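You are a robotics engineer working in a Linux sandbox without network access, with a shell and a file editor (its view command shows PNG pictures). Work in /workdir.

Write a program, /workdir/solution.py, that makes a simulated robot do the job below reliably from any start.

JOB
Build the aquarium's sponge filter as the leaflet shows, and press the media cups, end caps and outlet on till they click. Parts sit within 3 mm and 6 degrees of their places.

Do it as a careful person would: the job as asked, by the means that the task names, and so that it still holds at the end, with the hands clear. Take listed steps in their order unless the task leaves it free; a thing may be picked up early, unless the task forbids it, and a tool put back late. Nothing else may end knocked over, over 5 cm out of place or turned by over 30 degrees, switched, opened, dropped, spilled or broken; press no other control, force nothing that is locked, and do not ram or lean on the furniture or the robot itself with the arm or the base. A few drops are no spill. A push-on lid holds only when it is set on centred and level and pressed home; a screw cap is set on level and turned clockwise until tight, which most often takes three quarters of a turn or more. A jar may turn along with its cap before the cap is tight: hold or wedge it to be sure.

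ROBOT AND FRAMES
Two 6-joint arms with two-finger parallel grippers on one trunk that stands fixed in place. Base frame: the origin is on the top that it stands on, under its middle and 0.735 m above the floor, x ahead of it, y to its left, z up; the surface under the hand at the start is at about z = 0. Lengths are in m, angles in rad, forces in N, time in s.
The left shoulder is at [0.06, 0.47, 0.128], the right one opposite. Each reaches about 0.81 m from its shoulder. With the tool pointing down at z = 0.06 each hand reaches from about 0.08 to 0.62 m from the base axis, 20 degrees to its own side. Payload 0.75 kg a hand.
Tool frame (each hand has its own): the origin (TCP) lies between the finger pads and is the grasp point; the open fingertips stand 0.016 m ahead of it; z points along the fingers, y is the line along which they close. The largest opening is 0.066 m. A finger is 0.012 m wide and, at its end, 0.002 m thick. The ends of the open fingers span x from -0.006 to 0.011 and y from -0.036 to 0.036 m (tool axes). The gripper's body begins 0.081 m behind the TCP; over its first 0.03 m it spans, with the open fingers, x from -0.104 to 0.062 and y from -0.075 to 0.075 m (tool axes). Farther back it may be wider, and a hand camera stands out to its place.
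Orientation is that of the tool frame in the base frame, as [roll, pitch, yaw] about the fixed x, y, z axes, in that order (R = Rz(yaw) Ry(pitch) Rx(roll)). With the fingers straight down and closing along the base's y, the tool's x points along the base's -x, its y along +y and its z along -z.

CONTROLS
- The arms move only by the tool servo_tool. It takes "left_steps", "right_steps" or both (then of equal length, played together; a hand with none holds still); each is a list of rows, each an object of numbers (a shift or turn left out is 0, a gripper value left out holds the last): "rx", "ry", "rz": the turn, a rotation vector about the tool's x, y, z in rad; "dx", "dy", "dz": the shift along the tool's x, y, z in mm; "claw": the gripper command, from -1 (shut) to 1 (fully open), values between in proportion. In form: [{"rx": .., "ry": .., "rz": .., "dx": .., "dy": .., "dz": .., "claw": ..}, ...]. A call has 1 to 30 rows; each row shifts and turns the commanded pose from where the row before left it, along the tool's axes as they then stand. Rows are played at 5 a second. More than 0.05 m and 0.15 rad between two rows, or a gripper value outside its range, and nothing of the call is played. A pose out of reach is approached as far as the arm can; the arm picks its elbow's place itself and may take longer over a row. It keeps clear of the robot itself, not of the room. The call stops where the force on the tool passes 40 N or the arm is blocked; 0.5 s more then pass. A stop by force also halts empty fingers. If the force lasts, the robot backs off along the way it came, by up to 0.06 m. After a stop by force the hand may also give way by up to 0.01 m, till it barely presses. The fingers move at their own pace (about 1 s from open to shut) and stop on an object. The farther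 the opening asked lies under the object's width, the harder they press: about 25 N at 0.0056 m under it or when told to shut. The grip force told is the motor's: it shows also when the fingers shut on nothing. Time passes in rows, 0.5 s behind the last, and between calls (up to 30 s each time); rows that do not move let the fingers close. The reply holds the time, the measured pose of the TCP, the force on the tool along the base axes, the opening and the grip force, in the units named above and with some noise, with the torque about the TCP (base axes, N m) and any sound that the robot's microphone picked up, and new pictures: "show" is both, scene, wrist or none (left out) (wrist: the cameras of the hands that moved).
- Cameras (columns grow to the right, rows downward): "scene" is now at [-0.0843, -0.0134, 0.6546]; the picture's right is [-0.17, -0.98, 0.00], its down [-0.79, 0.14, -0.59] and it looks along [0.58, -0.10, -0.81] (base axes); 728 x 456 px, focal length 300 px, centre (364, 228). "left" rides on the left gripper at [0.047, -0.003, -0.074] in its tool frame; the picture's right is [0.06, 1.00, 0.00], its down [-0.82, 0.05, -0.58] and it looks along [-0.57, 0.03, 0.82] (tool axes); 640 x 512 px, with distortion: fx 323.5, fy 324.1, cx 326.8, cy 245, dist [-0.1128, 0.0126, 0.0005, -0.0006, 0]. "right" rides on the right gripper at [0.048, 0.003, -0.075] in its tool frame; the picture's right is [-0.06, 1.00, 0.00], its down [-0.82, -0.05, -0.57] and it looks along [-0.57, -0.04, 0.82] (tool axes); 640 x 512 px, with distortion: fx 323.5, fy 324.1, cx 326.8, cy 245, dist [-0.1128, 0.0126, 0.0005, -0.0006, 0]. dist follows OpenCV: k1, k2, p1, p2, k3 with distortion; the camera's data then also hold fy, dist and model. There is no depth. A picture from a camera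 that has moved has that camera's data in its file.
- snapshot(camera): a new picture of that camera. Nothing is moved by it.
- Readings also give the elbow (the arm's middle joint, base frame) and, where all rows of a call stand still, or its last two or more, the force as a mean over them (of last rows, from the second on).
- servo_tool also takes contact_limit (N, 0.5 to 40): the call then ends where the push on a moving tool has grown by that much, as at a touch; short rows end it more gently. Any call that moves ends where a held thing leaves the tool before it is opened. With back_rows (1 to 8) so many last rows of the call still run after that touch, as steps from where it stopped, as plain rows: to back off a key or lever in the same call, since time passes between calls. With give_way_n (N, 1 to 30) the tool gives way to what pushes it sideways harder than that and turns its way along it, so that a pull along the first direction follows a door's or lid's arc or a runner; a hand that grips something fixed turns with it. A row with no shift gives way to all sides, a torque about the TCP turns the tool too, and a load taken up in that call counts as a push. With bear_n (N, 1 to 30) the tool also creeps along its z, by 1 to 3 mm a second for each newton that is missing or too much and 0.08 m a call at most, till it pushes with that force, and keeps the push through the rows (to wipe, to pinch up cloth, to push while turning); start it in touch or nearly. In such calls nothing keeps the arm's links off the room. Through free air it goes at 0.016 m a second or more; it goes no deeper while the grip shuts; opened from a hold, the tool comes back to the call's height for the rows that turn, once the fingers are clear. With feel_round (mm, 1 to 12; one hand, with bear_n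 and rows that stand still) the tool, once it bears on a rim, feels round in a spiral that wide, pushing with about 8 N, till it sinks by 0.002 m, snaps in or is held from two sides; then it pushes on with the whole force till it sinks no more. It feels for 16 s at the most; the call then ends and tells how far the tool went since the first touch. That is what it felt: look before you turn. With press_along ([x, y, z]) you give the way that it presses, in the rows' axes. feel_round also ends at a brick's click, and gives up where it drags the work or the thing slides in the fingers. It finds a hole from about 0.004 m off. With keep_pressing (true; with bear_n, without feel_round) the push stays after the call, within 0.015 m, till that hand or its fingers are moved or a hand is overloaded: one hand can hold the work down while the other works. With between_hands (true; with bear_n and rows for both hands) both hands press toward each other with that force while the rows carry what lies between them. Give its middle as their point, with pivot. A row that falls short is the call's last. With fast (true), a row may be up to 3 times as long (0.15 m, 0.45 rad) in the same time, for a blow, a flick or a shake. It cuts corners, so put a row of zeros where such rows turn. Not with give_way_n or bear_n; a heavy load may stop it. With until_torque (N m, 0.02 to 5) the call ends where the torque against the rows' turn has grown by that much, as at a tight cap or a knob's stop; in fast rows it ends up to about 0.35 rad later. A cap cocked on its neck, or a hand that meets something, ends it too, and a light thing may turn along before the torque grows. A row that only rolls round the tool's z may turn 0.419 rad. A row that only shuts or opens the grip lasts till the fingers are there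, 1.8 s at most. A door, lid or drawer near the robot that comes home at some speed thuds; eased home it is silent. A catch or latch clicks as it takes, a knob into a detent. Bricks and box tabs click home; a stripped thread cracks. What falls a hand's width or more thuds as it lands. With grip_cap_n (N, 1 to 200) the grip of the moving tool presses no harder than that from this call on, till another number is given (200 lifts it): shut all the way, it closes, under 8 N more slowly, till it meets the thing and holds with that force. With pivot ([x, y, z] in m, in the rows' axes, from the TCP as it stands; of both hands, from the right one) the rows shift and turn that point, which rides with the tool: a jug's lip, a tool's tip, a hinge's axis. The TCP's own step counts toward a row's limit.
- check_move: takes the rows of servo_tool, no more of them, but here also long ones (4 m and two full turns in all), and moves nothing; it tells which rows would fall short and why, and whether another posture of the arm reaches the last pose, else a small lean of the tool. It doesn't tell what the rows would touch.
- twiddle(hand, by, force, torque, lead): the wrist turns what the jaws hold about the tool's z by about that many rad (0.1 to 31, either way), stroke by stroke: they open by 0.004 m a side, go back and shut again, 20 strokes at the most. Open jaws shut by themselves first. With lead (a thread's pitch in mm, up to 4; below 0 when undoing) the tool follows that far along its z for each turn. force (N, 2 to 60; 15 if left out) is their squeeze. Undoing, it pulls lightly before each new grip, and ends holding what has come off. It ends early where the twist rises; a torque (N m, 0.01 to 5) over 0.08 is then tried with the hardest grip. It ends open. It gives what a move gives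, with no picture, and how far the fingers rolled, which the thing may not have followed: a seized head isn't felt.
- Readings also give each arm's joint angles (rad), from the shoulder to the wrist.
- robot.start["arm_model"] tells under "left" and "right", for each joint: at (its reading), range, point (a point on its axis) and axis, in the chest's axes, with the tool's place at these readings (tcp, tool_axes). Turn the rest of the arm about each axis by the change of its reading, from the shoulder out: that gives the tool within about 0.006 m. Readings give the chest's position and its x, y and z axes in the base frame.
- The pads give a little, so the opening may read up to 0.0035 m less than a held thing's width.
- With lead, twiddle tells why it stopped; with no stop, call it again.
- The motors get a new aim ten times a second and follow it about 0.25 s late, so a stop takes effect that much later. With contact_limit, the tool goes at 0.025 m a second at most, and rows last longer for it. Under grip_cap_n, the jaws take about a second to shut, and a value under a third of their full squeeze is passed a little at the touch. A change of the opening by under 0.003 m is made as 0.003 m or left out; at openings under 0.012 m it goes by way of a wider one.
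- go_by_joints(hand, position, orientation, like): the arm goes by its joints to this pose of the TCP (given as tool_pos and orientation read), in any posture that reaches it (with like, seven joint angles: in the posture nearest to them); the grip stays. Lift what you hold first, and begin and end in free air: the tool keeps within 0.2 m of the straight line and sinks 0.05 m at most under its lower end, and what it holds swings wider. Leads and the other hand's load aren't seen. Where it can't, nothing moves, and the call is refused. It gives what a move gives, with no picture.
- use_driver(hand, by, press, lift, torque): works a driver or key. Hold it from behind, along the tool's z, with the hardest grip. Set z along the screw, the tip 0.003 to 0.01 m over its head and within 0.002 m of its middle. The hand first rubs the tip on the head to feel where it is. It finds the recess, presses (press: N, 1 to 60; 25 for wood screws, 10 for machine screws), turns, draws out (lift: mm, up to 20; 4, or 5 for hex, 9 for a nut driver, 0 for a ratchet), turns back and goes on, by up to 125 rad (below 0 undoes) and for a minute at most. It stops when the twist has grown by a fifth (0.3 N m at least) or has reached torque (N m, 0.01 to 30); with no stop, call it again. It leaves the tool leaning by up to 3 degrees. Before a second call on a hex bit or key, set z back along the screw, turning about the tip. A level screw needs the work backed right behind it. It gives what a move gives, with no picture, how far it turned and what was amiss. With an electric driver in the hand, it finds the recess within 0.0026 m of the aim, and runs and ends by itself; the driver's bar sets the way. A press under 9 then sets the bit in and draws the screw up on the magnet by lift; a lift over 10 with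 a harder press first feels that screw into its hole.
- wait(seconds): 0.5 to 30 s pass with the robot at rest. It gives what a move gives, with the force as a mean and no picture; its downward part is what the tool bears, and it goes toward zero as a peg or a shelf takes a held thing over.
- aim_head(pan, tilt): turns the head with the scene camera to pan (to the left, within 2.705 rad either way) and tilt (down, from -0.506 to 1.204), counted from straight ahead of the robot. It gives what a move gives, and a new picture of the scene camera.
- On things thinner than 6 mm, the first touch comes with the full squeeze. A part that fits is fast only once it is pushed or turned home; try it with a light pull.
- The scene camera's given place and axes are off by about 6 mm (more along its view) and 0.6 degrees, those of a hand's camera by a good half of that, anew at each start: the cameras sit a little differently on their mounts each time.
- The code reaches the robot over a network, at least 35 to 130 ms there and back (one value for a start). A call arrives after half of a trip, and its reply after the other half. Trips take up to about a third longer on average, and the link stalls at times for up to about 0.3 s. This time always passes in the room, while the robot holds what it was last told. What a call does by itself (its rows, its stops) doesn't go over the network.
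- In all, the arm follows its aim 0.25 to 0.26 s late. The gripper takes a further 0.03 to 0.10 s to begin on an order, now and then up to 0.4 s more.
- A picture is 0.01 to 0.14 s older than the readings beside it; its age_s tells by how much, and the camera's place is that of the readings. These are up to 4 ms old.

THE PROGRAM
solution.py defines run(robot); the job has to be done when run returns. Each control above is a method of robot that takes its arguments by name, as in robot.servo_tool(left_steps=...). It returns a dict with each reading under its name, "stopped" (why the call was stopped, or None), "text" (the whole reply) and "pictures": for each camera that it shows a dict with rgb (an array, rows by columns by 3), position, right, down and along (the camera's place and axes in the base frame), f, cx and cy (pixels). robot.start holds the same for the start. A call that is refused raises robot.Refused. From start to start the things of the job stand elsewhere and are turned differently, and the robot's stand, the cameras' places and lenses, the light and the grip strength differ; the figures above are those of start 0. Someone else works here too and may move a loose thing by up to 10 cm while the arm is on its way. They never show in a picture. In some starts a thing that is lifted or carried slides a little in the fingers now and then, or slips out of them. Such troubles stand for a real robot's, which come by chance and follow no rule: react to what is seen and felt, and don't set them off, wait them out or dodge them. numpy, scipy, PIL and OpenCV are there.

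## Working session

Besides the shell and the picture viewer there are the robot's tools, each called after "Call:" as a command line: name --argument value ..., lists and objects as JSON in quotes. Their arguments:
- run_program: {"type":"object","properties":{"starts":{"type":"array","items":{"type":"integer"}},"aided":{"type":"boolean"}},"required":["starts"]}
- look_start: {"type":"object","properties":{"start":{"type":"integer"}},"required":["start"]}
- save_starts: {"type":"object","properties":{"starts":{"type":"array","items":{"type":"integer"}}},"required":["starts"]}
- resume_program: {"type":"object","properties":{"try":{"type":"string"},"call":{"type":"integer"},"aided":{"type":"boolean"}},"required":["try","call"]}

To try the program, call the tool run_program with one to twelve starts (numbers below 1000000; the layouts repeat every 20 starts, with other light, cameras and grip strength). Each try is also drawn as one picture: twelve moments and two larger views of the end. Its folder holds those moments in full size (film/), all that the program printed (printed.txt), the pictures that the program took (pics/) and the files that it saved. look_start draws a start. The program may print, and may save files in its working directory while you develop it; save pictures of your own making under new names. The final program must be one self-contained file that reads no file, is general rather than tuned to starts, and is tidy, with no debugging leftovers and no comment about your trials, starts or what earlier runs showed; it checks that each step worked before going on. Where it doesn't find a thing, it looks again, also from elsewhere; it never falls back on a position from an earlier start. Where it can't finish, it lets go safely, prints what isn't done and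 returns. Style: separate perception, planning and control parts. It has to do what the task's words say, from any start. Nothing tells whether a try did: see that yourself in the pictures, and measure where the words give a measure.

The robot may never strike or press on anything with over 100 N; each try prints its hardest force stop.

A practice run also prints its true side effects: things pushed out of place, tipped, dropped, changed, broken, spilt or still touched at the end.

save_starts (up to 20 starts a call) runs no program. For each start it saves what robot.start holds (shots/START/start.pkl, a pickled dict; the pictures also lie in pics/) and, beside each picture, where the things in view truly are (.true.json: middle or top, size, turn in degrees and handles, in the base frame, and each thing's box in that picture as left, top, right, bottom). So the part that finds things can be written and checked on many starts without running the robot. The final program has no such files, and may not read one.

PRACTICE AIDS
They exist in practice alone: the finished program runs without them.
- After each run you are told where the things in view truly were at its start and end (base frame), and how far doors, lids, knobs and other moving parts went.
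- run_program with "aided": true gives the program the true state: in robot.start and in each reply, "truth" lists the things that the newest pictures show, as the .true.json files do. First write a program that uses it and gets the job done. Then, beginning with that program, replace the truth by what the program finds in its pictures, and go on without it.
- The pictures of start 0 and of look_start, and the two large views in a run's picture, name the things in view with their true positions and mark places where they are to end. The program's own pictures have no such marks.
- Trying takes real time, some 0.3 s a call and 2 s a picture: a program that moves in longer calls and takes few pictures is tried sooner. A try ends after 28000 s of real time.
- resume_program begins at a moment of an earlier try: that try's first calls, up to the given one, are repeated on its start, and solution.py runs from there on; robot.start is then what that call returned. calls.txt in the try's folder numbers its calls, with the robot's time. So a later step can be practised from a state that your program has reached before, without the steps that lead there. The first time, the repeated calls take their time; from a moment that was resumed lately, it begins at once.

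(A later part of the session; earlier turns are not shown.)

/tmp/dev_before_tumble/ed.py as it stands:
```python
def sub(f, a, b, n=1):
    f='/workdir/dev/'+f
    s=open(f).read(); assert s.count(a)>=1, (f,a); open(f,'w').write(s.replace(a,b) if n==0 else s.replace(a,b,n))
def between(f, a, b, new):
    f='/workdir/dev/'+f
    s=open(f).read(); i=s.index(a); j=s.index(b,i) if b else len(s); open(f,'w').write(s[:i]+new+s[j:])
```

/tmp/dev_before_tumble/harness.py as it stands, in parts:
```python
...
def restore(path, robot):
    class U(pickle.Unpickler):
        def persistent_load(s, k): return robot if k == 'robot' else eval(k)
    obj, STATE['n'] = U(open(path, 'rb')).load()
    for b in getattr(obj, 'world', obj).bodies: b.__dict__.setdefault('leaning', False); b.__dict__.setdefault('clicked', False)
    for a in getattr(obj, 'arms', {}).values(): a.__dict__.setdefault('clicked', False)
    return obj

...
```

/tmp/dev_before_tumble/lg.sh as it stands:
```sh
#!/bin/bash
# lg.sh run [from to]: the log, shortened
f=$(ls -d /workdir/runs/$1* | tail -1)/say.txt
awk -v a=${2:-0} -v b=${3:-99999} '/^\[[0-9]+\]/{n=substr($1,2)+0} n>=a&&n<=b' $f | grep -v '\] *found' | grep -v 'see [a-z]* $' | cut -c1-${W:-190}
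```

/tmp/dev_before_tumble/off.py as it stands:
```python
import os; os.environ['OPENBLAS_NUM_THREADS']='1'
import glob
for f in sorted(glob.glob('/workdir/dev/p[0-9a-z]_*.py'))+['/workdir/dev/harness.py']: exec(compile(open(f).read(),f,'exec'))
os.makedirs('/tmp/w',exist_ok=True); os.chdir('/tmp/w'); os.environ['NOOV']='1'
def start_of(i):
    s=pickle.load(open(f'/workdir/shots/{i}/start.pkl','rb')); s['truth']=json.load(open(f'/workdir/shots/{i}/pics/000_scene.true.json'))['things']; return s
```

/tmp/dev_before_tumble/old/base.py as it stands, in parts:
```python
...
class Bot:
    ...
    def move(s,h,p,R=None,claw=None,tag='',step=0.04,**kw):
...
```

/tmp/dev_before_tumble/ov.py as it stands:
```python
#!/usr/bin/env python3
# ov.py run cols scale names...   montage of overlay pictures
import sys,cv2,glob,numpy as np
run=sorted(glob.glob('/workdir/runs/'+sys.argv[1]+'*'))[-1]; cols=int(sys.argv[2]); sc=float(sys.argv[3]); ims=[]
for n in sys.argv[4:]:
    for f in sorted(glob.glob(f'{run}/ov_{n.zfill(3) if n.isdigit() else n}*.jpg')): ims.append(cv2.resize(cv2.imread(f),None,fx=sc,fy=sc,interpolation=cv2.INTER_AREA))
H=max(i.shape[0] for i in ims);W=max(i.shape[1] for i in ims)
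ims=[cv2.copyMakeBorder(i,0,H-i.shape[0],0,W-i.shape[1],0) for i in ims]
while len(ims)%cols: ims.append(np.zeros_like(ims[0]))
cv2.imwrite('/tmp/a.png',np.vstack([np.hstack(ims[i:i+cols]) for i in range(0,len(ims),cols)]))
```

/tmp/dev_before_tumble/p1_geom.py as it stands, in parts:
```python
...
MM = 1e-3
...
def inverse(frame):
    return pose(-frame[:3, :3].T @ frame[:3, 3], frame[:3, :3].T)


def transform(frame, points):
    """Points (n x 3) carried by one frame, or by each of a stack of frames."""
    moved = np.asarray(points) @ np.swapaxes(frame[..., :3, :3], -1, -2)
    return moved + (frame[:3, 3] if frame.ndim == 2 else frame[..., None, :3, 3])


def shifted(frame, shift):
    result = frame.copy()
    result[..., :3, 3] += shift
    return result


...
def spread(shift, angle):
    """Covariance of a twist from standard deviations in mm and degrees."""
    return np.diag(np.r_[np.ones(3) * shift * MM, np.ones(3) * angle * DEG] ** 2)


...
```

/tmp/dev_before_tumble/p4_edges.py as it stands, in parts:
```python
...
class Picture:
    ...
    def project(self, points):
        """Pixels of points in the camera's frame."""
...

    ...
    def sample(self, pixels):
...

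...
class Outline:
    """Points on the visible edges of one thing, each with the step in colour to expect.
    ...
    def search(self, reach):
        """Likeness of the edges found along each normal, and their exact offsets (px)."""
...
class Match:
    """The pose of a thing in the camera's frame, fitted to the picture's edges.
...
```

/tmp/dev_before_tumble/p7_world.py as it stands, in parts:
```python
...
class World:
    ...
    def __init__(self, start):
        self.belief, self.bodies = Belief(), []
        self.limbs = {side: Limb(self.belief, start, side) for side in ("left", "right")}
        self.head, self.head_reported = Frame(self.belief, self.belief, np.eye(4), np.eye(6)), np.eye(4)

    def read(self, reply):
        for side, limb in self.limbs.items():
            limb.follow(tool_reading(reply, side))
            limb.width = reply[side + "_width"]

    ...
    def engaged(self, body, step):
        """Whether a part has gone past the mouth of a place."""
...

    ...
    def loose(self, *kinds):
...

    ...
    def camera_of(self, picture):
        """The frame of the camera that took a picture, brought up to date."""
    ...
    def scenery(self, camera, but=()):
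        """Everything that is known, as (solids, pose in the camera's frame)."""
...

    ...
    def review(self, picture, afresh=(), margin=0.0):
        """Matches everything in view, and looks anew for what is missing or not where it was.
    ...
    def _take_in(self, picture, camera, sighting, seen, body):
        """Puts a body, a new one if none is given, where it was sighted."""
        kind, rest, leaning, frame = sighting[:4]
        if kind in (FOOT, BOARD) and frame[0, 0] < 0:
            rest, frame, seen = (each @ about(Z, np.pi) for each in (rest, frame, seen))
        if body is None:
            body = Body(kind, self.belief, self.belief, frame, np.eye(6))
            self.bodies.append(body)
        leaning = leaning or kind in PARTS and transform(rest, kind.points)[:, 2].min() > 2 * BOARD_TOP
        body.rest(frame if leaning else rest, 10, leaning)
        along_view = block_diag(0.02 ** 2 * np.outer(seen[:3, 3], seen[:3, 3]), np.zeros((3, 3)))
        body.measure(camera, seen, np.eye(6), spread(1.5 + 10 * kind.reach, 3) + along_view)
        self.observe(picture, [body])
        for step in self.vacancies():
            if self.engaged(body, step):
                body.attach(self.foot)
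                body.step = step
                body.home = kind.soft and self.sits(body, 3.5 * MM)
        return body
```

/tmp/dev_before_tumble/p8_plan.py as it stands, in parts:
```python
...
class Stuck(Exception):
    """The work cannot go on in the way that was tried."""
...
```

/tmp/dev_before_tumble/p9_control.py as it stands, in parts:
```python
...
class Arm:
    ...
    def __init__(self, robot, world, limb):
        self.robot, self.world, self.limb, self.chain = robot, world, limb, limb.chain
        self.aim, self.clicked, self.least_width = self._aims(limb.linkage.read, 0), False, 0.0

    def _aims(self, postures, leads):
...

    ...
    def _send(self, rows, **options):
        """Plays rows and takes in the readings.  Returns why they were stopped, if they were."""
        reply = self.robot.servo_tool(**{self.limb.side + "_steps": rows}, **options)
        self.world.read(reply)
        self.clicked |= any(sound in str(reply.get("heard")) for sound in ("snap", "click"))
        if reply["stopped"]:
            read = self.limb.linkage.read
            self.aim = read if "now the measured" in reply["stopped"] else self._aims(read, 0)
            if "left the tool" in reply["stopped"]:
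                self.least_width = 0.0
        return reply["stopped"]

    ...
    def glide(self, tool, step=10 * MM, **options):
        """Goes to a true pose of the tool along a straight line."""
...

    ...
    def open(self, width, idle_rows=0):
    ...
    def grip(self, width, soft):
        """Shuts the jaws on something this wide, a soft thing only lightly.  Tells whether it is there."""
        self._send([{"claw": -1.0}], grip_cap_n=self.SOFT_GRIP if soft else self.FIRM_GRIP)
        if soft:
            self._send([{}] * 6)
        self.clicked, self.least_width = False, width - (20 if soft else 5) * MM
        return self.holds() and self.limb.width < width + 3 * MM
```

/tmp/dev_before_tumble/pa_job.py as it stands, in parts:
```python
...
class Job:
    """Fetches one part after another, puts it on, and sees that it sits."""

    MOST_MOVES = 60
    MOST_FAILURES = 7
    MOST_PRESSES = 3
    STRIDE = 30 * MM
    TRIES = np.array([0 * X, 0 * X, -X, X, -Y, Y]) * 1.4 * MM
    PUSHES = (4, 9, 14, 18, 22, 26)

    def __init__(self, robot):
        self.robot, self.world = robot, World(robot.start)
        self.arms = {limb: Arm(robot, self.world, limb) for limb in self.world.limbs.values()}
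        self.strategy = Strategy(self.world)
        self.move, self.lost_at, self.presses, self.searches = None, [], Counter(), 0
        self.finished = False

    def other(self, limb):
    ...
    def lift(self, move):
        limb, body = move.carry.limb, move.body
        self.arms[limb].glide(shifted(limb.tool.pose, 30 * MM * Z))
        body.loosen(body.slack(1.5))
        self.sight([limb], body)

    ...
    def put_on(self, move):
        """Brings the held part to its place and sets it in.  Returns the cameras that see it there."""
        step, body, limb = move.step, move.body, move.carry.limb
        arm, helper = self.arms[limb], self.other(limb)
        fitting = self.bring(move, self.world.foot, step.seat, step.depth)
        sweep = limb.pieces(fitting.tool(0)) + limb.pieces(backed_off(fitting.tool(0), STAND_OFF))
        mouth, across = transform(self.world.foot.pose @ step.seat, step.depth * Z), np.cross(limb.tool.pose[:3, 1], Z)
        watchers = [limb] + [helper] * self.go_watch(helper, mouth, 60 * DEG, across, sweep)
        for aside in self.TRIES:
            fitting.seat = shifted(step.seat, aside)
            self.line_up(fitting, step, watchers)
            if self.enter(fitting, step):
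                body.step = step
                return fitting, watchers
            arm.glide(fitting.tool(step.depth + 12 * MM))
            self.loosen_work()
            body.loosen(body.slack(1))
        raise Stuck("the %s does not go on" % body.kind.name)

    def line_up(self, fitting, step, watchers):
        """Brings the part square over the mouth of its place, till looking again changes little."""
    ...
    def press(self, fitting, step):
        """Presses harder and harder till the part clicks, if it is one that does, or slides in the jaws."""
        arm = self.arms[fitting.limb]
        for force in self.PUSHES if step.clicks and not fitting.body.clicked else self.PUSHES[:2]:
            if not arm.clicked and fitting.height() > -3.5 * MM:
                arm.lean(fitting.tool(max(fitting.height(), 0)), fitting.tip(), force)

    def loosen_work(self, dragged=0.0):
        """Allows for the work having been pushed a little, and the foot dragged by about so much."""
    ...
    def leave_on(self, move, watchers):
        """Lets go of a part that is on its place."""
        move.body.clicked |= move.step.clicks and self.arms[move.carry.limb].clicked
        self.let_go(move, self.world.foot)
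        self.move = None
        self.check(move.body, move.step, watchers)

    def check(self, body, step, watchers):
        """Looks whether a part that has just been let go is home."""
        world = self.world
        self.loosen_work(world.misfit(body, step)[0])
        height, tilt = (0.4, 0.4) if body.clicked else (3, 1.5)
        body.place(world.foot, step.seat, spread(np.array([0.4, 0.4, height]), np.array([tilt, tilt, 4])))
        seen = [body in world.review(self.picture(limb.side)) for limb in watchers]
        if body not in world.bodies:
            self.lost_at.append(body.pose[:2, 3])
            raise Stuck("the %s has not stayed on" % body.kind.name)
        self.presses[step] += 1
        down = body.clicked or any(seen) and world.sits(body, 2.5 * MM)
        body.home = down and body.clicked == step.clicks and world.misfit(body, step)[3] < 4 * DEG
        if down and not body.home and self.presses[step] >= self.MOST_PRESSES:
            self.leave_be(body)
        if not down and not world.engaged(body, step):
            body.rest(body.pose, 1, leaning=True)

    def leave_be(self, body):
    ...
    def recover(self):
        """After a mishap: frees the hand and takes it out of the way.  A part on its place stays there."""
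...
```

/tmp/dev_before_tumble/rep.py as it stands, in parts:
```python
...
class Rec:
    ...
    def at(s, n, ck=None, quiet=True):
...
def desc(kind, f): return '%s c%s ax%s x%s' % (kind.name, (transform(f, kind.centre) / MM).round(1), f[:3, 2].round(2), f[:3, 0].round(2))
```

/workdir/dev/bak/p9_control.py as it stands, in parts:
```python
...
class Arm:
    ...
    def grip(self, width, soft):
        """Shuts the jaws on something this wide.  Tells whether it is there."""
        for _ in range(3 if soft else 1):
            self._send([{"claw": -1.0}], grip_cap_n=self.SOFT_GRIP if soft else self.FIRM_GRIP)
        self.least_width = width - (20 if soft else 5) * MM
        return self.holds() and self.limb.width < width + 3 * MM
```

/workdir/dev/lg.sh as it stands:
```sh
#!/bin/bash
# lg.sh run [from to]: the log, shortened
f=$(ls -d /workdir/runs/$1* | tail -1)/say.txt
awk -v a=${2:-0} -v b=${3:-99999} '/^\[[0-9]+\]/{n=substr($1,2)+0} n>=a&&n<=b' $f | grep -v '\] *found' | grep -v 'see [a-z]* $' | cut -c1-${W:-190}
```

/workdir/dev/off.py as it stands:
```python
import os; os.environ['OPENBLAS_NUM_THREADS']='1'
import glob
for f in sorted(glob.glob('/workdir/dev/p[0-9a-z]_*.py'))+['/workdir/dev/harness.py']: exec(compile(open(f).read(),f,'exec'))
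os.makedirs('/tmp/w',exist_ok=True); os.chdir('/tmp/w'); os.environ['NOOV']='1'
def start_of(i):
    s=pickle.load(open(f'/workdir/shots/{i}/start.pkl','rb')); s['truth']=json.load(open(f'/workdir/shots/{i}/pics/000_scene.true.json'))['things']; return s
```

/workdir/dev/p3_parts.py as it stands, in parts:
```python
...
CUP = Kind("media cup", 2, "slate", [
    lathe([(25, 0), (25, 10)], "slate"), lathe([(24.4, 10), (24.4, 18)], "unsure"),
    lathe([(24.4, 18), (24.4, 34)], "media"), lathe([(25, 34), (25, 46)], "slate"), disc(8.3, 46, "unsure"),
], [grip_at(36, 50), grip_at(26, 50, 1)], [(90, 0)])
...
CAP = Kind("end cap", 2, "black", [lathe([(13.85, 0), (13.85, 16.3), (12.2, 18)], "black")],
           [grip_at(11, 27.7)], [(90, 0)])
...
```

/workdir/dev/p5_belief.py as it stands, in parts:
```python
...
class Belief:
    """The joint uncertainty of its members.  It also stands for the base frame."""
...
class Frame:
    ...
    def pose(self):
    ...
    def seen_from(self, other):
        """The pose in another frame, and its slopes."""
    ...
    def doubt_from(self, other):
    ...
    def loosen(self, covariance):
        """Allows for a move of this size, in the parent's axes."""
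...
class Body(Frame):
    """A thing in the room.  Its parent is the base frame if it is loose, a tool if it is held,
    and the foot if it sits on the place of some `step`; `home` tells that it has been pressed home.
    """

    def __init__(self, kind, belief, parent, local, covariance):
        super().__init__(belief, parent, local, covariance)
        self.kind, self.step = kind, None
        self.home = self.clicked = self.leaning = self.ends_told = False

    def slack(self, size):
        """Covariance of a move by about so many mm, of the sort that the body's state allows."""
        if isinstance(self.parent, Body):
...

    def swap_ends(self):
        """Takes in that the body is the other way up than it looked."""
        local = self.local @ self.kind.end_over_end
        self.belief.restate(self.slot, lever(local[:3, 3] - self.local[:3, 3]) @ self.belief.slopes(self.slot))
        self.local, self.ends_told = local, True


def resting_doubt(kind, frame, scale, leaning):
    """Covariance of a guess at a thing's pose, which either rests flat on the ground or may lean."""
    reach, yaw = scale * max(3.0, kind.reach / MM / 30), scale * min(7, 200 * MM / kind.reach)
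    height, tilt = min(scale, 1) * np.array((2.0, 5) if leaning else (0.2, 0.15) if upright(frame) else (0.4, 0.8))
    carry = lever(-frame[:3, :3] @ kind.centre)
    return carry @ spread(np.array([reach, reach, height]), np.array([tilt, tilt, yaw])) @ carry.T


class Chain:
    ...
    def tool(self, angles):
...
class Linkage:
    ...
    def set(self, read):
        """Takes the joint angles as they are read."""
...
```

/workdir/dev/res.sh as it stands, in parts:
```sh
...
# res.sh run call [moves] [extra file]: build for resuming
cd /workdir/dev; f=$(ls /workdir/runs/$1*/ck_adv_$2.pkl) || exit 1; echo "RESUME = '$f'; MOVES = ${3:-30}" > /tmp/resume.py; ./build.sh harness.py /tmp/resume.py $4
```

```bash
cd /workdir/dev; cat > /tmp/e.py <<'EOF'
from ed import sub, between
between('p5_belief.py', '\n    def swap_ends(self):', '\n\ndef resting_doubt', '')
sub('p5_belief.py', '''`home` tells that it has been pressed home.
''', '''`home` tells that it has been pressed home.
    `ends_told` tells that it is known by trial which of its like-looking ends is the top.
''')
sub('p7_world.py', '''        if body is None:
            body = Body(''', '''        if body and body.ends_told and frame[:3, 2] @ body.pose[:3, 2] < 0:
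            rest, frame, seen = (each @ kind.end_over_end for each in (rest, frame, seen))
        if body is None:
            body = Body(''')
sub('p7_world.py', '''        self.belief, self.bodies = Belief(), []
''', '''        self.belief, self.bodies, self.heard_click = Belief(), [], False
''')
sub('p7_world.py', '''    def read(self, reply):
''', '''    def read(self, reply):
        self.heard_click |= any(sound in str(reply.get("heard")) for sound in ("snap", "click"))
''')
sub('p9_control.py', '''        self.clicked |= any(sound in str(reply.get("heard")) for sound in ("snap", "click"))
''', '')
sub('p9_control.py', "self.aim, self.clicked, self.least_width = self._aims(limb.linkage.read, 0), False, 0.0", "self.aim, self.least_width = self._aims(limb.linkage.read, 0), 0.0")
sub('p9_control.py', "self.clicked, self.least_width = False, width - (20 if soft else 5) * MM", "self.least_width = width - (20 if soft else 5) * MM")
f = 'pa_job.py'
sub(f, "MOST_PRESSES = 3", "MOST_PRESSES = 5")
sub(f, '''        self.move, self.lost_at, self.presses, self.searches = None, [], Counter(), 0
        self.finished = False
''', '''        self.move, self.presses, self.finished = None, Counter(), False
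        self.lost_at, self.fallen_kinds, self.searches = [], set(), 0
''')
sub(f, '''        self.arms[limb].glide(shifted(limb.tool.pose, 30 * MM * Z))
''', '''        self.arms[limb].glide(shifted(limb.tool.pose, 30 * MM * Z))
        self.world.heard_click = False
''')
sub(f, "if not arm.clicked and fitting", "if not self.world.heard_click and fitting")
sub(f, '''        move.body.clicked |= move.step.clicks and self.arms[move.carry.limb].clicked
''', '''        move.body.clicked |= move.step.clicks and self.world.heard_click
        self.world.heard_click = False
''')
sub(f, '''            body.loosen(body.slack(1))
        raise Stuck(''', '''            body.loosen(body.slack(1))
        self.recover()
        self.doubt_ends(body)
        raise Stuck(''')
sub(f, '''            self.lost_at.append(body.pose[:2, 3])
            raise Stuck("the %s has not stayed on"''', '''            self.note_loss(body)
            raise Stuck("the %s has not stayed on"''')
sub(f, '''                self.lost_at.append(body.pose[:2, 3])
                self.loosen_work()''', '''                self.note_loss(body)
                self.loosen_work()''')
sub(f, '''        if not down and not world.engaged(body, step):
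            body.rest(body.pose, 1, leaning=True)
''', '''        elif not down and not world.engaged(body, step):
            body.rest(body.pose, 1, leaning=True)
        elif not body.clicked and self.presses[step] % 2 == 0:
            self.doubt_ends(body)

    def note_loss(self, body):
        self.lost_at.append(body.pose[:2, 3])
        self.fallen_kinds.add(body.kind)

    def doubt_ends(self, body):
        """The ends of a cup or cap look alike.  One that does not fit after a fall is taken to be upside down."""
        if body.kind in self.fallen_kinds & {CUP, CAP}:
            print("the %s seems to be upside down" % body.kind.name)
            body.rest(body.pose @ body.kind.end_over_end, 0.5, leaning=body.step is not None)
            body.ends_told = True
''')
sub('harness.py', '''b.__dict__.setdefault('clicked', False)
    for a in getattr(obj, 'arms', {}).values(): a.__dict__.setdefault('clicked', False)
''', '''b.__dict__.setdefault('clicked', False); b.__dict__.setdefault('ends_told', False)
    getattr(obj, 'world', obj).__dict__.setdefault('heard_click', False)
    obj.__dict__.setdefault('fallen_kinds', {CUP, CAP} if getattr(obj, 'lost_at', None) else set())
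''')
EOF
PYTHONPATH=. python3 /tmp/e.py; grep -n "clicked" p9_control.py; ls ../runs/026_start114/ck_adv_* ../runs/026_start110/ck_adv_* | xargs -n1 basename | tr '\n' ' '; ./res.sh 026_start114 80 6; python3 smoke.py
```

```text
ck_adv_106.pkl ck_adv_12.pkl ck_adv_44.pkl ck_adv_62.pkl ck_adv_71.pkl ck_adv_80.pkl ck_adv_88.pkl ck_adv_97.pkl ck_adv_116.pkl ck_adv_12.pkl ck_adv_137.pkl ck_adv_157.pkl ck_adv_173.pkl ck_adv_204.pkl ck_adv_234.pkl ck_adv_270.pkl ck_adv_302.pkl ck_adv_32.pkl ck_adv_321.pkl ck_adv_351.pkl ck_adv_382.pkl ck_adv_416.pkl ck_adv_453.pkl ck_adv_63.pkl ck_adv_80.pkl 2279 ../solution.py
[83]    new stra [ 417. -149.   52.] t0 0.68/0.95  
[83]    new outl [ 479. -122.   21.] t90 0.56/0.89  
[83] SEARCH {'media cup': 1}smoke ok
```

Call:
resume_program --try "026_start114" --call 80 --aided true

```text
start 114: the program ran to its end; ended at 596 s after 115 calls; force stops 0; side effects: none; picture: runs/027_start114/film.png
truly, at the start (base frame, m): strainer middle [0.432, 0.098, 0.052], turned 82.0 degrees; filter sponge middle [0.422, 0.334, 0.039], turned 98.0 degrees; strainer middle [0.272, -0.041, 0.052], turned -27.0 degrees; filter sponge middle [0.387, -0.338, 0.039], turned -26.0 degrees; lift tube middle [0.469, 0.055, 0.089], turned -90.0 degrees; media cup middle [0.324, 0.181, 0.032], turned -164.0 degrees; end cap middle [0.312, 0.355, 0.018], turned -157.0 degrees; media cup middle [0.452, -0.234, 0.032], turned 177.0 degrees; end cap middle [0.282, -0.312, 0.018], turned -170.0 degrees; outlet middle [0.372, -0.224, 0.022], turned 71.0 degrees; weighted filter foot middle [0.34, -0.015, 0.026], turned -90.0 degrees; work board middle [0.362, -0.015, 0.012], turned -90.0 degrees; leaflet middle [0.666, -0.027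, 0.133], turned -91.0 degrees
truly, at the end (base frame, m): strainer middle [0.432, 0.098, 0.052], turned 82.0 degrees; filter sponge middle [0.422, 0.334, 0.039], turned 98.0 degrees; strainer middle [0.272, -0.041, 0.052], turned -27.0 degrees; filter sponge middle [0.387, -0.338, 0.039], turned -26.0 degrees; lift tube middle [0.47, 0.056, 0.089], turned -88.0 degrees; media cup middle [0.268, 0.203, 0.034], turned -30.0 degrees; end cap middle [0.312, 0.355, 0.018], turned -157.0 degrees; media cup middle [0.336, 0.045, 0.056], turned -133.0 degrees; end cap middle [0.282, -0.312, 0.018], turned -170.0 degrees; outlet middle [0.253, -0.195, 0.021], turned 0.0 degrees; weighted filter foot middle [0.336, -0.019, 0.026], turned -90.0 degrees; work board middle [0.362, -0.015, 0.012], turned -90.0 degrees
the media cup seems to be upside down
the media cup is not where it was
the media cup is not where it was
the media cup is not where it was
not done: the media cup is not home on its place
not done: the lift tube is not home on its place
not done: the strainer is not home on its place
not done: the strainer is not home on its place
not done: the sponge is not home on its place
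not done: the sponge is not home on its place
not done: the end cap is not home on its place
not done: the end cap is not home on its place
not done: the outlet is not home on its place
```

```bash
cd /workdir/dev; W=180 ./lg.sh 027 112 | grep -v "not done\|glide\|lean" | head -50
```

```text
[118]   see left stra:0.78/228/4.9 outl:0.87/133/5.7
[118] CHECK cup click False home False [-0.1 -0.2 -2.9  3.8 -1.3  0. ] cup [338, -82, 56] t180; cup [337, 46, 56] t0; foot [338, -18, 26] t0
[118] ROUND open 9 t 330.1 cpu 24 worst h,t [0 0]
[125] TAKE cup right cost 0.2 slants 20 20 w 50 in place [339. -81.  56.] t0 cup [338, -82, 56] t180; cup [337, 46, 56] t0
[127]   see right foot:0.81/209/4.3 stra:0.95/173/5.0
[129]   see right foot:0.82/176/4.1
[131]    grip 50 -> 0.0488 33.1
[141]   see right foot:0.79/208/4.8
[141] TROUBLE the media cup seems to be upside down
[141] CHECK cup click False home False [-0.6 -0.1 46.4  0.3 -0.5  0. ] cup [337, -84, 56] t180; cup [336, 45, 56] t0; foot [337, -19, 26] t0
[141] ROUND open 9 t 395.0 cpu 38 worst h,t [0 0]
[145] TAKE cup right cost 2.3 slants 47 42 w 50 relay [339. -82.  55.] t177 cup [337, -84, 56] t180; cup [336, 45, 56] t0
[147]   see right foot:0.79/214/4.3 bloc:0.94/209/5.5
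[147] TROUBLE the media cup is not where it was
[147] RECOVER cup [337, -84, 56] t180; cup [336, 45, 56] t0
[149] ROUND open 9 t 426.8 cpu 53 worst h,t [0 0]
[156] TAKE cup right cost 1.8 slants 51 40 w 50 relay [338. -81.  57.] t178 cup [337, -84, 56] t180; cup [336, 45, 56] t0
[158] TROUBLE the media cup is not where it was
[158] RECOVER cup [337, -84, 56] t180; cup [336, 45, 56] t0
[160] ROUND open 9 t 479.0 cpu 69 worst h,t [0 0]
[164] TAKE cup right cost 2.4 slants 39 50 w 50 relay [339. -82.  56.] t179 cup [337, -84, 56] t180; cup [336, 45, 56] t0
[171]    grip 50 -> 0.0484 33.1
[173]   see right cup:0.93/74/0.9
[173]   in hand [ 1.3  0.  -1.4 -0.2  0.7  0.3]
[182] ROUND open 9 t 544.9 cpu 88 worst h,t [0 0]
[187] TAKE cup left cost 1.3 slants 50 40 w 50  [267. 204.  35.] t90 cup [268, 203, 34] t90; cup [336, 45, 56] t0
[192]   see left !cup:0.47/113/3.4
[192]    refute left media cup False 4646 misfit 0.67 share 0.27 [267. 205.  35.] cup [268, 203, 34] t90; cup [336, 45, 56] t0
[192] TROUBLE the media cup is not where it was
[192] RECOVER cup [268, 203, 34] t90; cup [336, 45, 56] t0
```

```bash
cd /workdir/dev; python3 ov.py 027 3 0.6 187 189 192
```

```text
(no output)
```

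View /tmp/a.png

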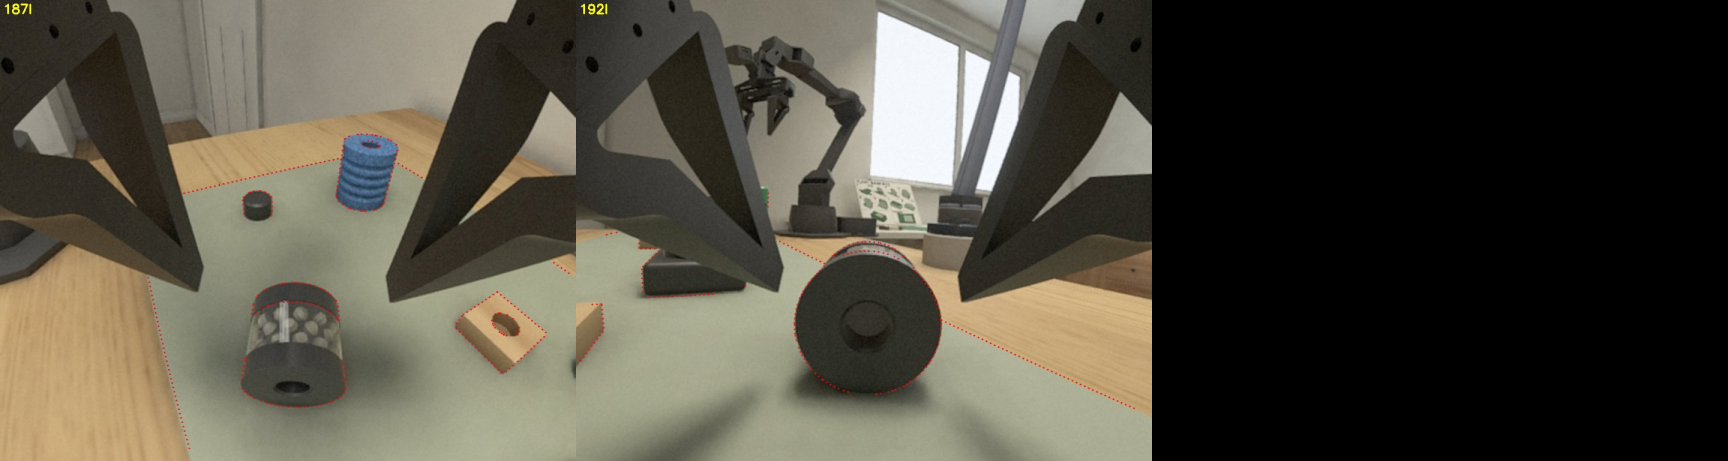

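```bash
cd /workdir/dev; sed -n '/^class Outline/,/^class Match/p' p4_edges.py; sed -n 1,32p p3_parts.py | head -5; grep -n "SHADES\|LOOKS" -A14 p2_solid.py p4_edges.py | sed -n 1,34p | cut -c1-170
```

```text
class Outline:
    """Points on the visible edges of one thing, each with the step in colour to expect.

    Shadows fall on the ground, so against it a step in hue counts for more than one in brightness.
    """

    def __init__(self, picture, solids, frame, others, spacing=2.0, most=200):
        self.picture = picture
        eye = inverse(frame)[:3, 3]
        ends = np.concatenate([solid.outline(eye) for solid in solids])
        points, along = self._spread(ends, frame, spacing, most)
        seen = transform(frame, points)
        pixels = picture.project(seen)
        tangent = unit(picture.project(seen + 1e-5 * along @ frame[:3, :3].T) - pixels)
        normals = tangent[:, ::-1] * (1, -1)
        probes = pixels[:, None] + normals[:, None] * np.array([-2.0, -0.4, 0.4, 2.0])[:, None]
        hits = cast([(solids, frame)] + others, picture.rays(probes.reshape(-1, 2)))
        which, depth, paint = (h.reshape(-1, 4) for h in hits)
        step = SHADES[paint[:, 2]] - SHADES[paint[:, 1]]
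        keep = (((which[:, 1:3] == 0).any(1))
                & (depth[:, 1:3].max(1) > np.linalg.norm(seen, axis=1) - 1.5 * MM)
                & (paint[:, 0] == paint[:, 1]) & (paint[:, 2] == paint[:, 3])
                & (paint != PAINTS.index("unsure")).all(1) & (np.linalg.norm(step, axis=1) > 0.3))
        self.points, self.pixels, self.normals = points[keep], pixels[keep], normals[keep]
        on_ground = np.isin(paint[keep, 1:3], GROUND).any(1)
        self.weights = np.ones((keep.sum(), 3), np.float32)
        self.weights[:, 0] /= 1 + 3 * on_ground * np.linalg.norm(step[keep, 1:], axis=1)
        self.step = step[keep] * self.weights

    def _spread(self, ends, frame, spacing, most):
        """Evenly spaced points (and directions) on those parts of the edges that are in view."""
        cuts = np.ceil(np.linalg.norm(ends[:, 1] - ends[:, 0], axis=1) / (6 * MM)).astype(int)
        edge = np.repeat(np.arange(len(ends)), cuts)
        piece = (ends[edge, 1] - ends[edge, 0]) / cuts[edge, None]
        start = ends[edge, 0] + piece * (np.arange(len(edge)) - (np.cumsum(cuts) - cuts)[edge])[:, None]
        a, b = (self.picture.project(transform(frame, p)) for p in (start, start + piece))
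        length = np.linalg.norm(b - a, axis=1) * (self.picture.inside(a) & self.picture.inside(b))
        total = np.cumsum(length)
        spacing = max(spacing, total[-1] / (2 * most))
        marks = np.arange(spacing / 2, total[-1], spacing)
        at = np.searchsorted(total, marks)
        share = 1 - (total[at] - marks) / length[at]
        return start[at] + share[:, None] * piece[at], unit(piece[at])

    def __len__(self):
        return len(self.points)

    def motion(self, frame):
        """How each point moves in the picture (px) for a twist of the thing: n x 2 x 6."""
        seen = transform(frame, self.points)
        moved = self.picture.project(seen[:, None] + 1e-6 * np.eye(3)) - self.picture.project(seen)[:, None]
        shift = moved.transpose(0, 2, 1) / 1e-6
        return np.concatenate([shift, np.cross((seen - frame[:3, 3])[:, None], shift)], 2)

    def _likeness(self, found, step):
        """From 0 to 1: how well steps of shade found in the picture answer the expected ones."""
        size = np.linalg.norm(step, axis=-1)
        along = (found * step).sum(-1) / size
        agree = along / (np.linalg.norm(found, axis=-1) + 0.03)
        return np.tanh(np.clip(along, 0, None) / (0.45 * size)) * np.clip(2 * agree - 0.7, 0, 1)

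    def rate(self, moves, chosen, blur):
        """Mean likeness of the chosen points under each of many trial moves (trials x n x 2)."""
        at = np.clip(np.rint(self.pixels[chosen] + moves), 0, self.picture.size - 1).astype(int)
        slopes = self.picture.gradients(blur)[at[..., 1], at[..., 0]] * self.weights[chosen, None]
        n = self.normals[chosen, :, None].astype(np.float32)
        across = slopes[:, :, 0] * n[:, 0] + slopes[:, :, 1] * n[:, 1]
        askew = slopes[:, :, 0] * n[:, 1] - slopes[:, :, 1] * n[:, 0]
        a2, b2 = (across ** 2).sum(-1), (askew ** 2).sum(-1)
        return (self._likeness(across, self.step[chosen]) * (a2 / (a2 + 2 * b2 + 1e-6))).mean(1)

    def search(self, reach):
        """Likeness of the edges found along each normal, and their exact offsets (px)."""
        offsets = np.arange(-2 * reach - 6, 2 * reach + 7) / 2
        line = self.pixels[:, None] + offsets[:, None] * self.normals[:, None]
        side = self.normals[:, None, ::-1] * (1, -1)
        profile = sum(self.picture.sample(line + s * side) for s in (-1, 0, 1)) / 3
        tones = ndimage.uniform_filter1d(shade(profile), 3, axis=1) * self.weights[:, None]
        likeness = self._likeness(np.roll(tones, -3, 1) - np.roll(tones, 3, 1), self.step[:, None])
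        rise = np.roll(profile, -3, 1) - np.roll(profile, 3, 1)
        slope = ndimage.gaussian_filter1d(profile, 1.3, axis=1, order=1)
        before, here, after = ((np.roll(slope, s, 1) * rise).sum(2) for s in (1, 0, -1))
        peak = (here > 0) & (here >= before) & (here > after)
        exact = offsets + peak * 0.25 * (before - after) / np.minimum(before - 2 * here + after, -1e-6)
        return (likeness * peak * self.picture.inside(line, 1))[:, 6:-6], exact[:, 6:-6]


class Match:


class Shape:
    """Solids in a common frame, and points on them for checks of clearance."""

p2_solid.py:8:LOOKS = {
p2_solid.py-9-    "room": (0.15, -0.15, 0.05), "unsure": (-0.6, -0.05, 0.1), "board": (0, 0, 0),
p2_solid.py-10-    "wood": (-0.05, -0.43, -0.25), "bore": (-0.9, -0.41, -0.2), "finger": (-1.25, -0.1, 0.05),
p2_solid.py-11-    "black": (-1.08, -0.06, 0.14), "slate": (-0.7, -0.06, 0.18), "media": (-0.25, -0.09, 0),
p2_solid.py-12-    "green": (-0.6, 1.1, -0.32), "deep green": (-1.6, 1.0, -0.2), "clear green": (-0.18, 0.37, -0.16),
p2_solid.py-13-    "blue": (-0.52, 0.6, 0.7), "deep blue": (-1.35, 0.44, 0.69),
p2_solid.py-14-}
p2_solid.py:15:PAINTS, SHADES = list(LOOKS), np.array(list(LOOKS.values()), np.float32)
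p2_solid.py-16-GROUND = [PAINTS.index("board"), PAINTS.index("wood")]
p2_solid.py-17-FAR = 30 * MM
p2_solid.py-18-
p2_solid.py-19-
p2_solid.py-20-class Solid:
p2_solid.py-21-    """A convex solid, with the planes of its faces and the edges between them."""
p2_solid.py-22-
p2_solid.py-23-    def __init__(self, points, paint, top=None):
p2_solid.py-24-        points = np.asarray(points, float)
p2_solid.py-25-        hull = ConvexHull(points)
p2_solid.py-26-        planes, face = np.unique(hull.equations.round(6) + 0.0, axis=0, return_inverse=True)
p2_solid.py-27-        face = face.ravel()
p2_solid.py-28-        self.normals, self.offsets = planes[:, :3], -planes[:, 3]
p2_solid.py-29-        self.paint = np.where(self.normals[:, 2] > 0.99, PAINTS.index(top or paint), PAINTS.index(paint))
--
p4_edges.py:111:        step = SHADES[paint[:, 2]] - SHADES[paint[:, 1]]
p4_edges.py-112-        keep = (((which[:, 1:3] == 0).any(1))
p4_edges.py-113-                & (depth[:, 1:3].max(1) > np.linalg.norm(seen, axis=1) - 1.5 * MM)
p4_edges.py-114-                & (paint[:, 0] == paint[:, 1]) & (paint[:, 2] == paint[:, 3])
p4_edges.py-115-                & (paint != PAINTS.index("unsure")).all(1) & (np.linalg.norm(step, axis=1) > 0.3))
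p4_edges.py-116-        self.points, self.pixels, self.normals = points[keep], pixels[keep], normals[keep]
p4_edges.py-117-        on_ground = np.isin(paint[keep, 1:3], GROUND).any(1)
p4_edges.py-118-        self.weights = np.ones((keep.sum(), 3), np.float32)
p4_edges.py-119-        self.weights[:, 0] /= 1 + 3 * on_ground * np.linalg.norm(step[keep, 1:], axis=1)
p4_edges.py-120-        self.step = step[keep] * self.weights
p4_edges.py-121-
```

```bash
cd /workdir/dev; cat > /tmp/t.py <<'EOF'
exec(open('/workdir/dev/rep.py').read())
R = Rec('027'); ims = []
for n in (187, 189, 192):
    try: j, p = R.at(n)
    except Exception as e: print(n, e); continue
    w = j.world; b = w.loose(CUP)[0]; cam = w.camera_of(p); oth = w.scenery(cam, [b])
    for flip in (np.eye(4), CUP.end_over_end):
        for sd in (None, spread(2, 3)):
            m = Match(p, CUP.solids, b.seen_from(cam)[0] @ flip, b.doubt_from(cam) if sd is None else sd, oth)
            builtins.print(n, b.ends_told, desc(CUP, cam.pose @ m.frame), 'q %.2f n %d' % (m.quality, m.count), 'cam', (cam.pose[:3, 3] / MM).round())
    o = Outline(p, CUP.solids, Match(p, CUP.solids, b.seen_from(cam)[0], b.doubt_from(cam), oth).frame, oth); l, off = o.search(3)
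    im = cv2.resize((255 * (p.rgb / 255) ** 0.6).astype(np.uint8)[..., ::-1], None, fx=4, fy=4, interpolation=cv2.INTER_CUBIC)
    for px, li, of in zip(o.pixels, l, off):
        k = li.argmax(); c = (0, 255, 0) if li[k] > .4 and abs(of[k]) < .7 else (0, 255, 255) if li[k] > .4 else (0, 0, 255)
        cv2.circle(im, tuple(np.round((px + .5) * 4).astype(int)), 2, c, -1)
    c = (o.pixels.mean(0) * 4).astype(int); im = cv2.copyMakeBorder(im, 420, 420, 420, 420, 0); ims.append(im[c[1]:c[1] + 840, c[0]:c[0] + 840][::-1, ::-1])
cv2.imwrite('/tmp/a.png', np.hstack(ims))
EOF
python3 /tmp/t.py 2>&1 | grep -v "^\[1" | cut -c1-170
```

```text
187 True media cup c[267.6 204.5  34.1] ax[0.5  0.87 0.  ] x[ 0.  0. -1.] q 0.89 n 136 cam [225. 137. 176.]
187 True media cup c[267.6 204.5  34.1] ax[0.5  0.87 0.  ] x[ 0.05 -0.03 -1.  ] q 0.89 n 134 cam [225. 137. 176.]
187 True media cup c[267.4 204.2  34.1] ax[-0.5  -0.87 -0.03] x[-0.01 -0.02  1.  ] q 0.86 n 137 cam [225. 137. 176.]
187 True media cup c[267.4 204.2  34. ] ax[-0.5  -0.87 -0.03] x[ 0.04 -0.05  1.  ] q 0.88 n 134 cam [225. 137. 176.]
189 'camera'
192 True media cup c[266.9 203.9  34.4] ax[ 0.5   0.87 -0.  ] x[ 0. -0. -1.] q 0.61 n 114 cam [326. 305.  73.]
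192 True media cup c[266.1 202.7  33.5] ax[ 0.51  0.86 -0.05] x[-0.03 -0.04 -1.  ] q 0.57 n 113 cam [326. 305.  73.]
192 True media cup c[266.9 203.8  34. ] ax[-0.5  -0.87 -0.  ] x[-0.01  0.    1.  ] q 0.66 n 131 cam [326. 305.  73.]
192 True media cup c[266.8 203.8  34. ] ax[-0.5  -0.87 -0.  ] x[-0.01  0.    1.  ] q 0.66 n 126 cam [326. 305.  73.]
```

View /tmp/a.png

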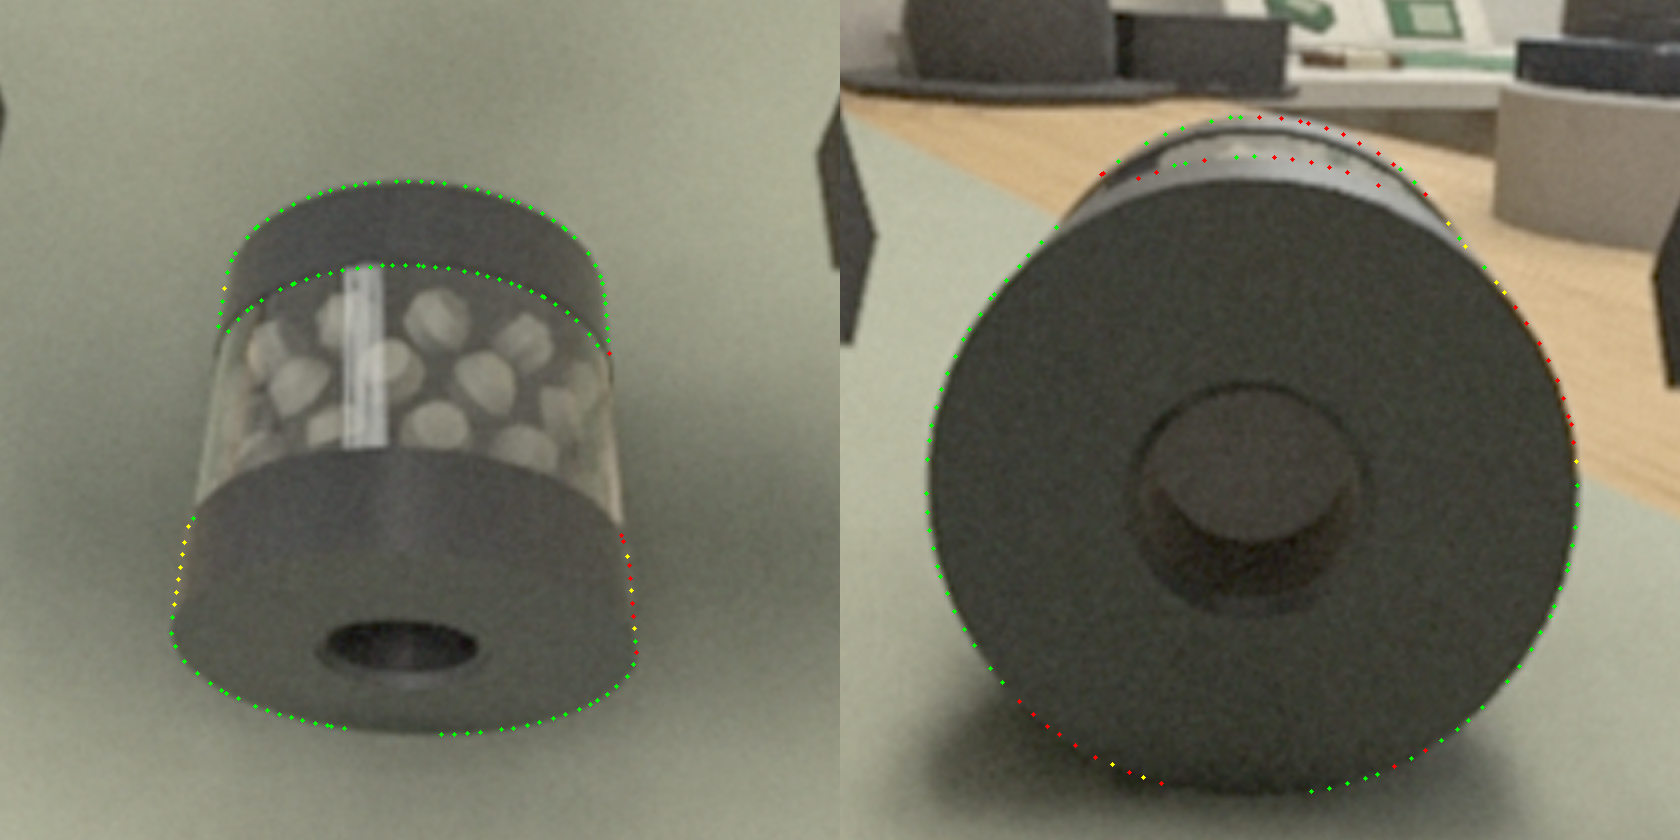

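```bash
cd /workdir/dev; cat > /tmp/t.py <<'EOF'
exec(open('/workdir/dev/rep.py').read())
def prof(p, T):
    eye = inverse(T)[:3, 3]; a0 = np.arctan2(eye[1], eye[0]); zs = np.arange(-2, 48.1, .25)
    out = []
    for a in a0 + np.linspace(-.7, .7, 41):
        pts = np.c_[np.full(len(zs), 24.8 * np.cos(a)), np.full(len(zs), 24.8 * np.sin(a)), zs] * MM
        out.append(p.sample(p.project(transform(T, pts))))
    return np.array(out)
ims = []
for run, n, pick in (('027', 187, None), ('026_start114', 104, 'held'), ('026_start114', 100, 'held'), ('025', 178, None), ('025', 205, None), ('026_start110', 67, 'x')):
    try:
        R = Rec(run); j, p = R.at(n); w = j.world
        if pick == 'held': continue
        if pick == 'x':
            w.bodies = [b for b in w.bodies if not (b.kind is CUP and b.parent is w.belief)]
        w.review(p, w.loose(CUP)); b = w.loose(CUP)[0]; cam = w.camera_of(p)
        T = Match(p, CUP.solids, b.seen_from(cam)[0], b.doubt_from(cam), w.scenery(cam, [b])).frame
        o = prof(p, T); o = o / np.percentile(o, 98)
        im = cv2.resize((255 * np.clip(o, 0, 1) ** .7).astype(np.uint8)[..., ::-1], (201 * 6, 200), interpolation=cv2.INTER_LINEAR)
        for z in (0, 10, 12, 34, 36, 46): cv2.line(im, (int((z + 2) * 24 + 3), 0), (int((z + 2) * 24 + 3), 25), (0, 0, 255))
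        ims.append(im); builtins.print(run, n, desc(CUP, b.pose), (inverse(T)[:3, 3] / MM).round())
    except Exception as e: builtins.print(run, n, repr(e))
cv2.imwrite('/tmp/a.png', np.vstack(ims))
EOF
python3 /tmp/t.py 2>&1 | grep -v "^\[" | cut -c1-170
```

```text
027 187 error("OpenCV(4.12.0) /io/opencv/modules/imgproc/src/resize.cpp:3845: error: (-215:Assertion failed) !dsize.empty() in function 'resize'\n")
025 178 error("OpenCV(4.12.0) /io/opencv/modules/imgproc/src/resize.cpp:3845: error: (-215:Assertion failed) !dsize.empty() in function 'resize'\n")
025 205 error("OpenCV(4.12.0) /io/opencv/modules/imgproc/src/resize.cpp:3845: error: (-215:Assertion failed) !dsize.empty() in function 'resize'\n")
026_start110 67 error("OpenCV(4.12.0) /io/opencv/modules/imgproc/src/resize.cpp:3845: error: (-215:Assertion failed) !dsize.empty() in function 'resize'\n")
Traceback (most recent call last):
  File "/tmp/t.py", line 23, in <module>
    cv2.imwrite('/tmp/a.png', np.vstack(ims))
                              ~~~~~~~~~^^^^^
ValueError: need at least one array to concatenate
```

View /tmp/a.png

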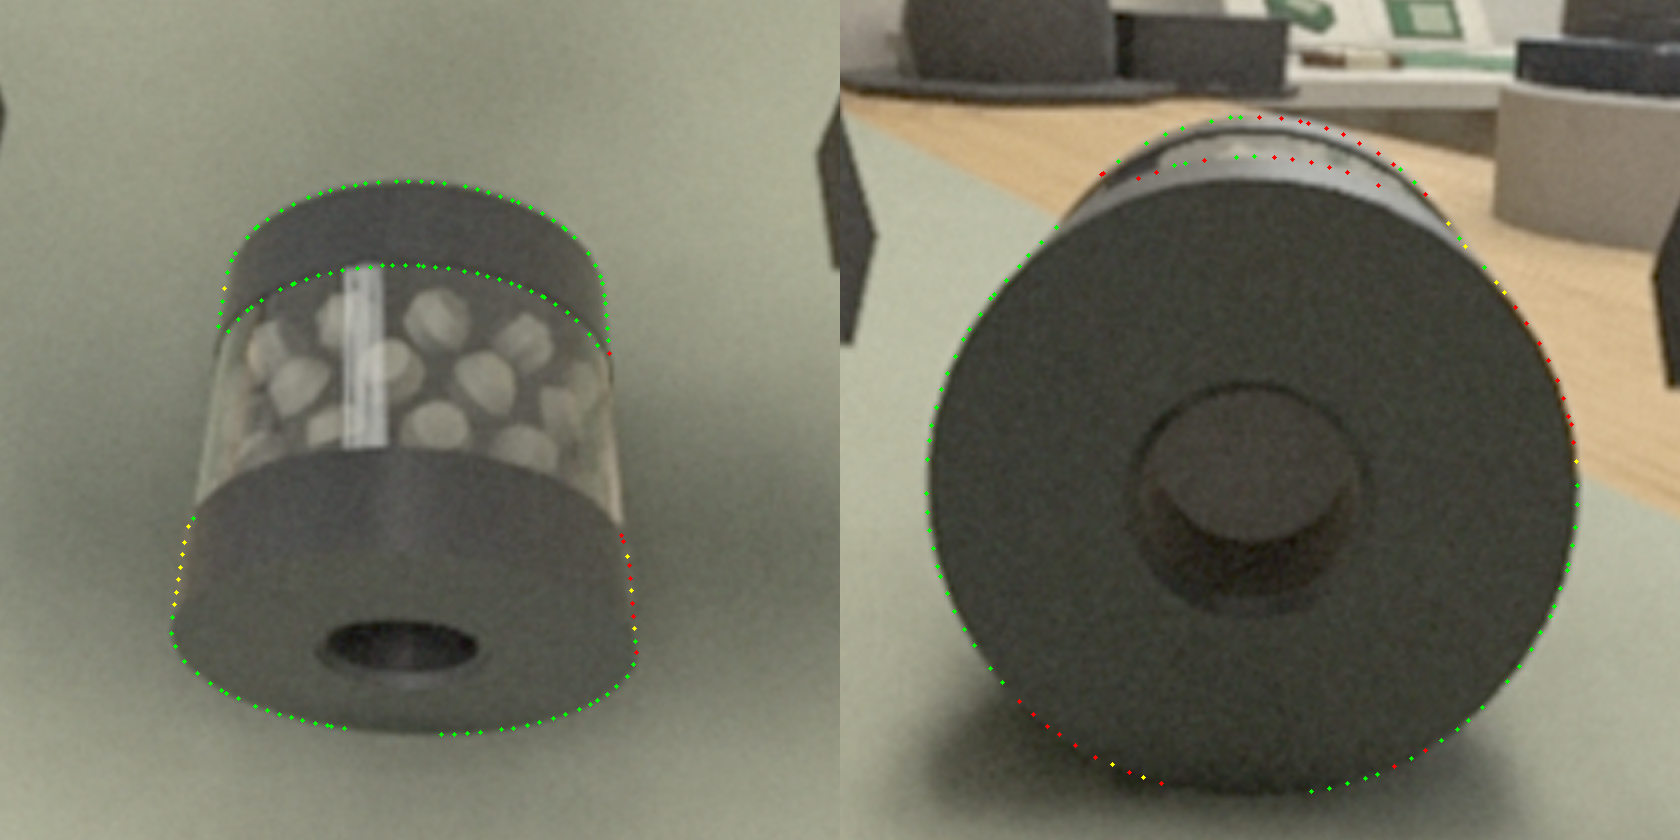

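```bash
cd /workdir/dev; sed -i 's/out.append(p.sample(p.project(transform(T, pts))))/out.append(p.sample(p.project(transform(T, pts))[None])[0])/' /tmp/t.py; python3 /tmp/t.py 2>&1 | grep -v "^\[" | cut -c1-170 | tail -6
```

```text
027 187 media cup c[267.  204.3  34.7] ax[0.49 0.87 0.  ] x[-0.  0. -1.] [-142.    4.  -56.]
025 178 media cup c[464.3  90.3  33.7] ax[-0.52  0.85 -0.02] x[ 0.02 -0.01 -1.  ] [-148.   -6.   91.]
025 205 media cup c[424.1 264.5  33.7] ax[0.87 0.49 0.01] x[ 0.  0. -1.] [-146.   -3.   96.]
026_start110 67 media cup c[352.6 -76.2  61.1] ax[0.28 0.03 0.96] x[ 0.92 -0.3  -0.26] [-37. -77. 118.]
```

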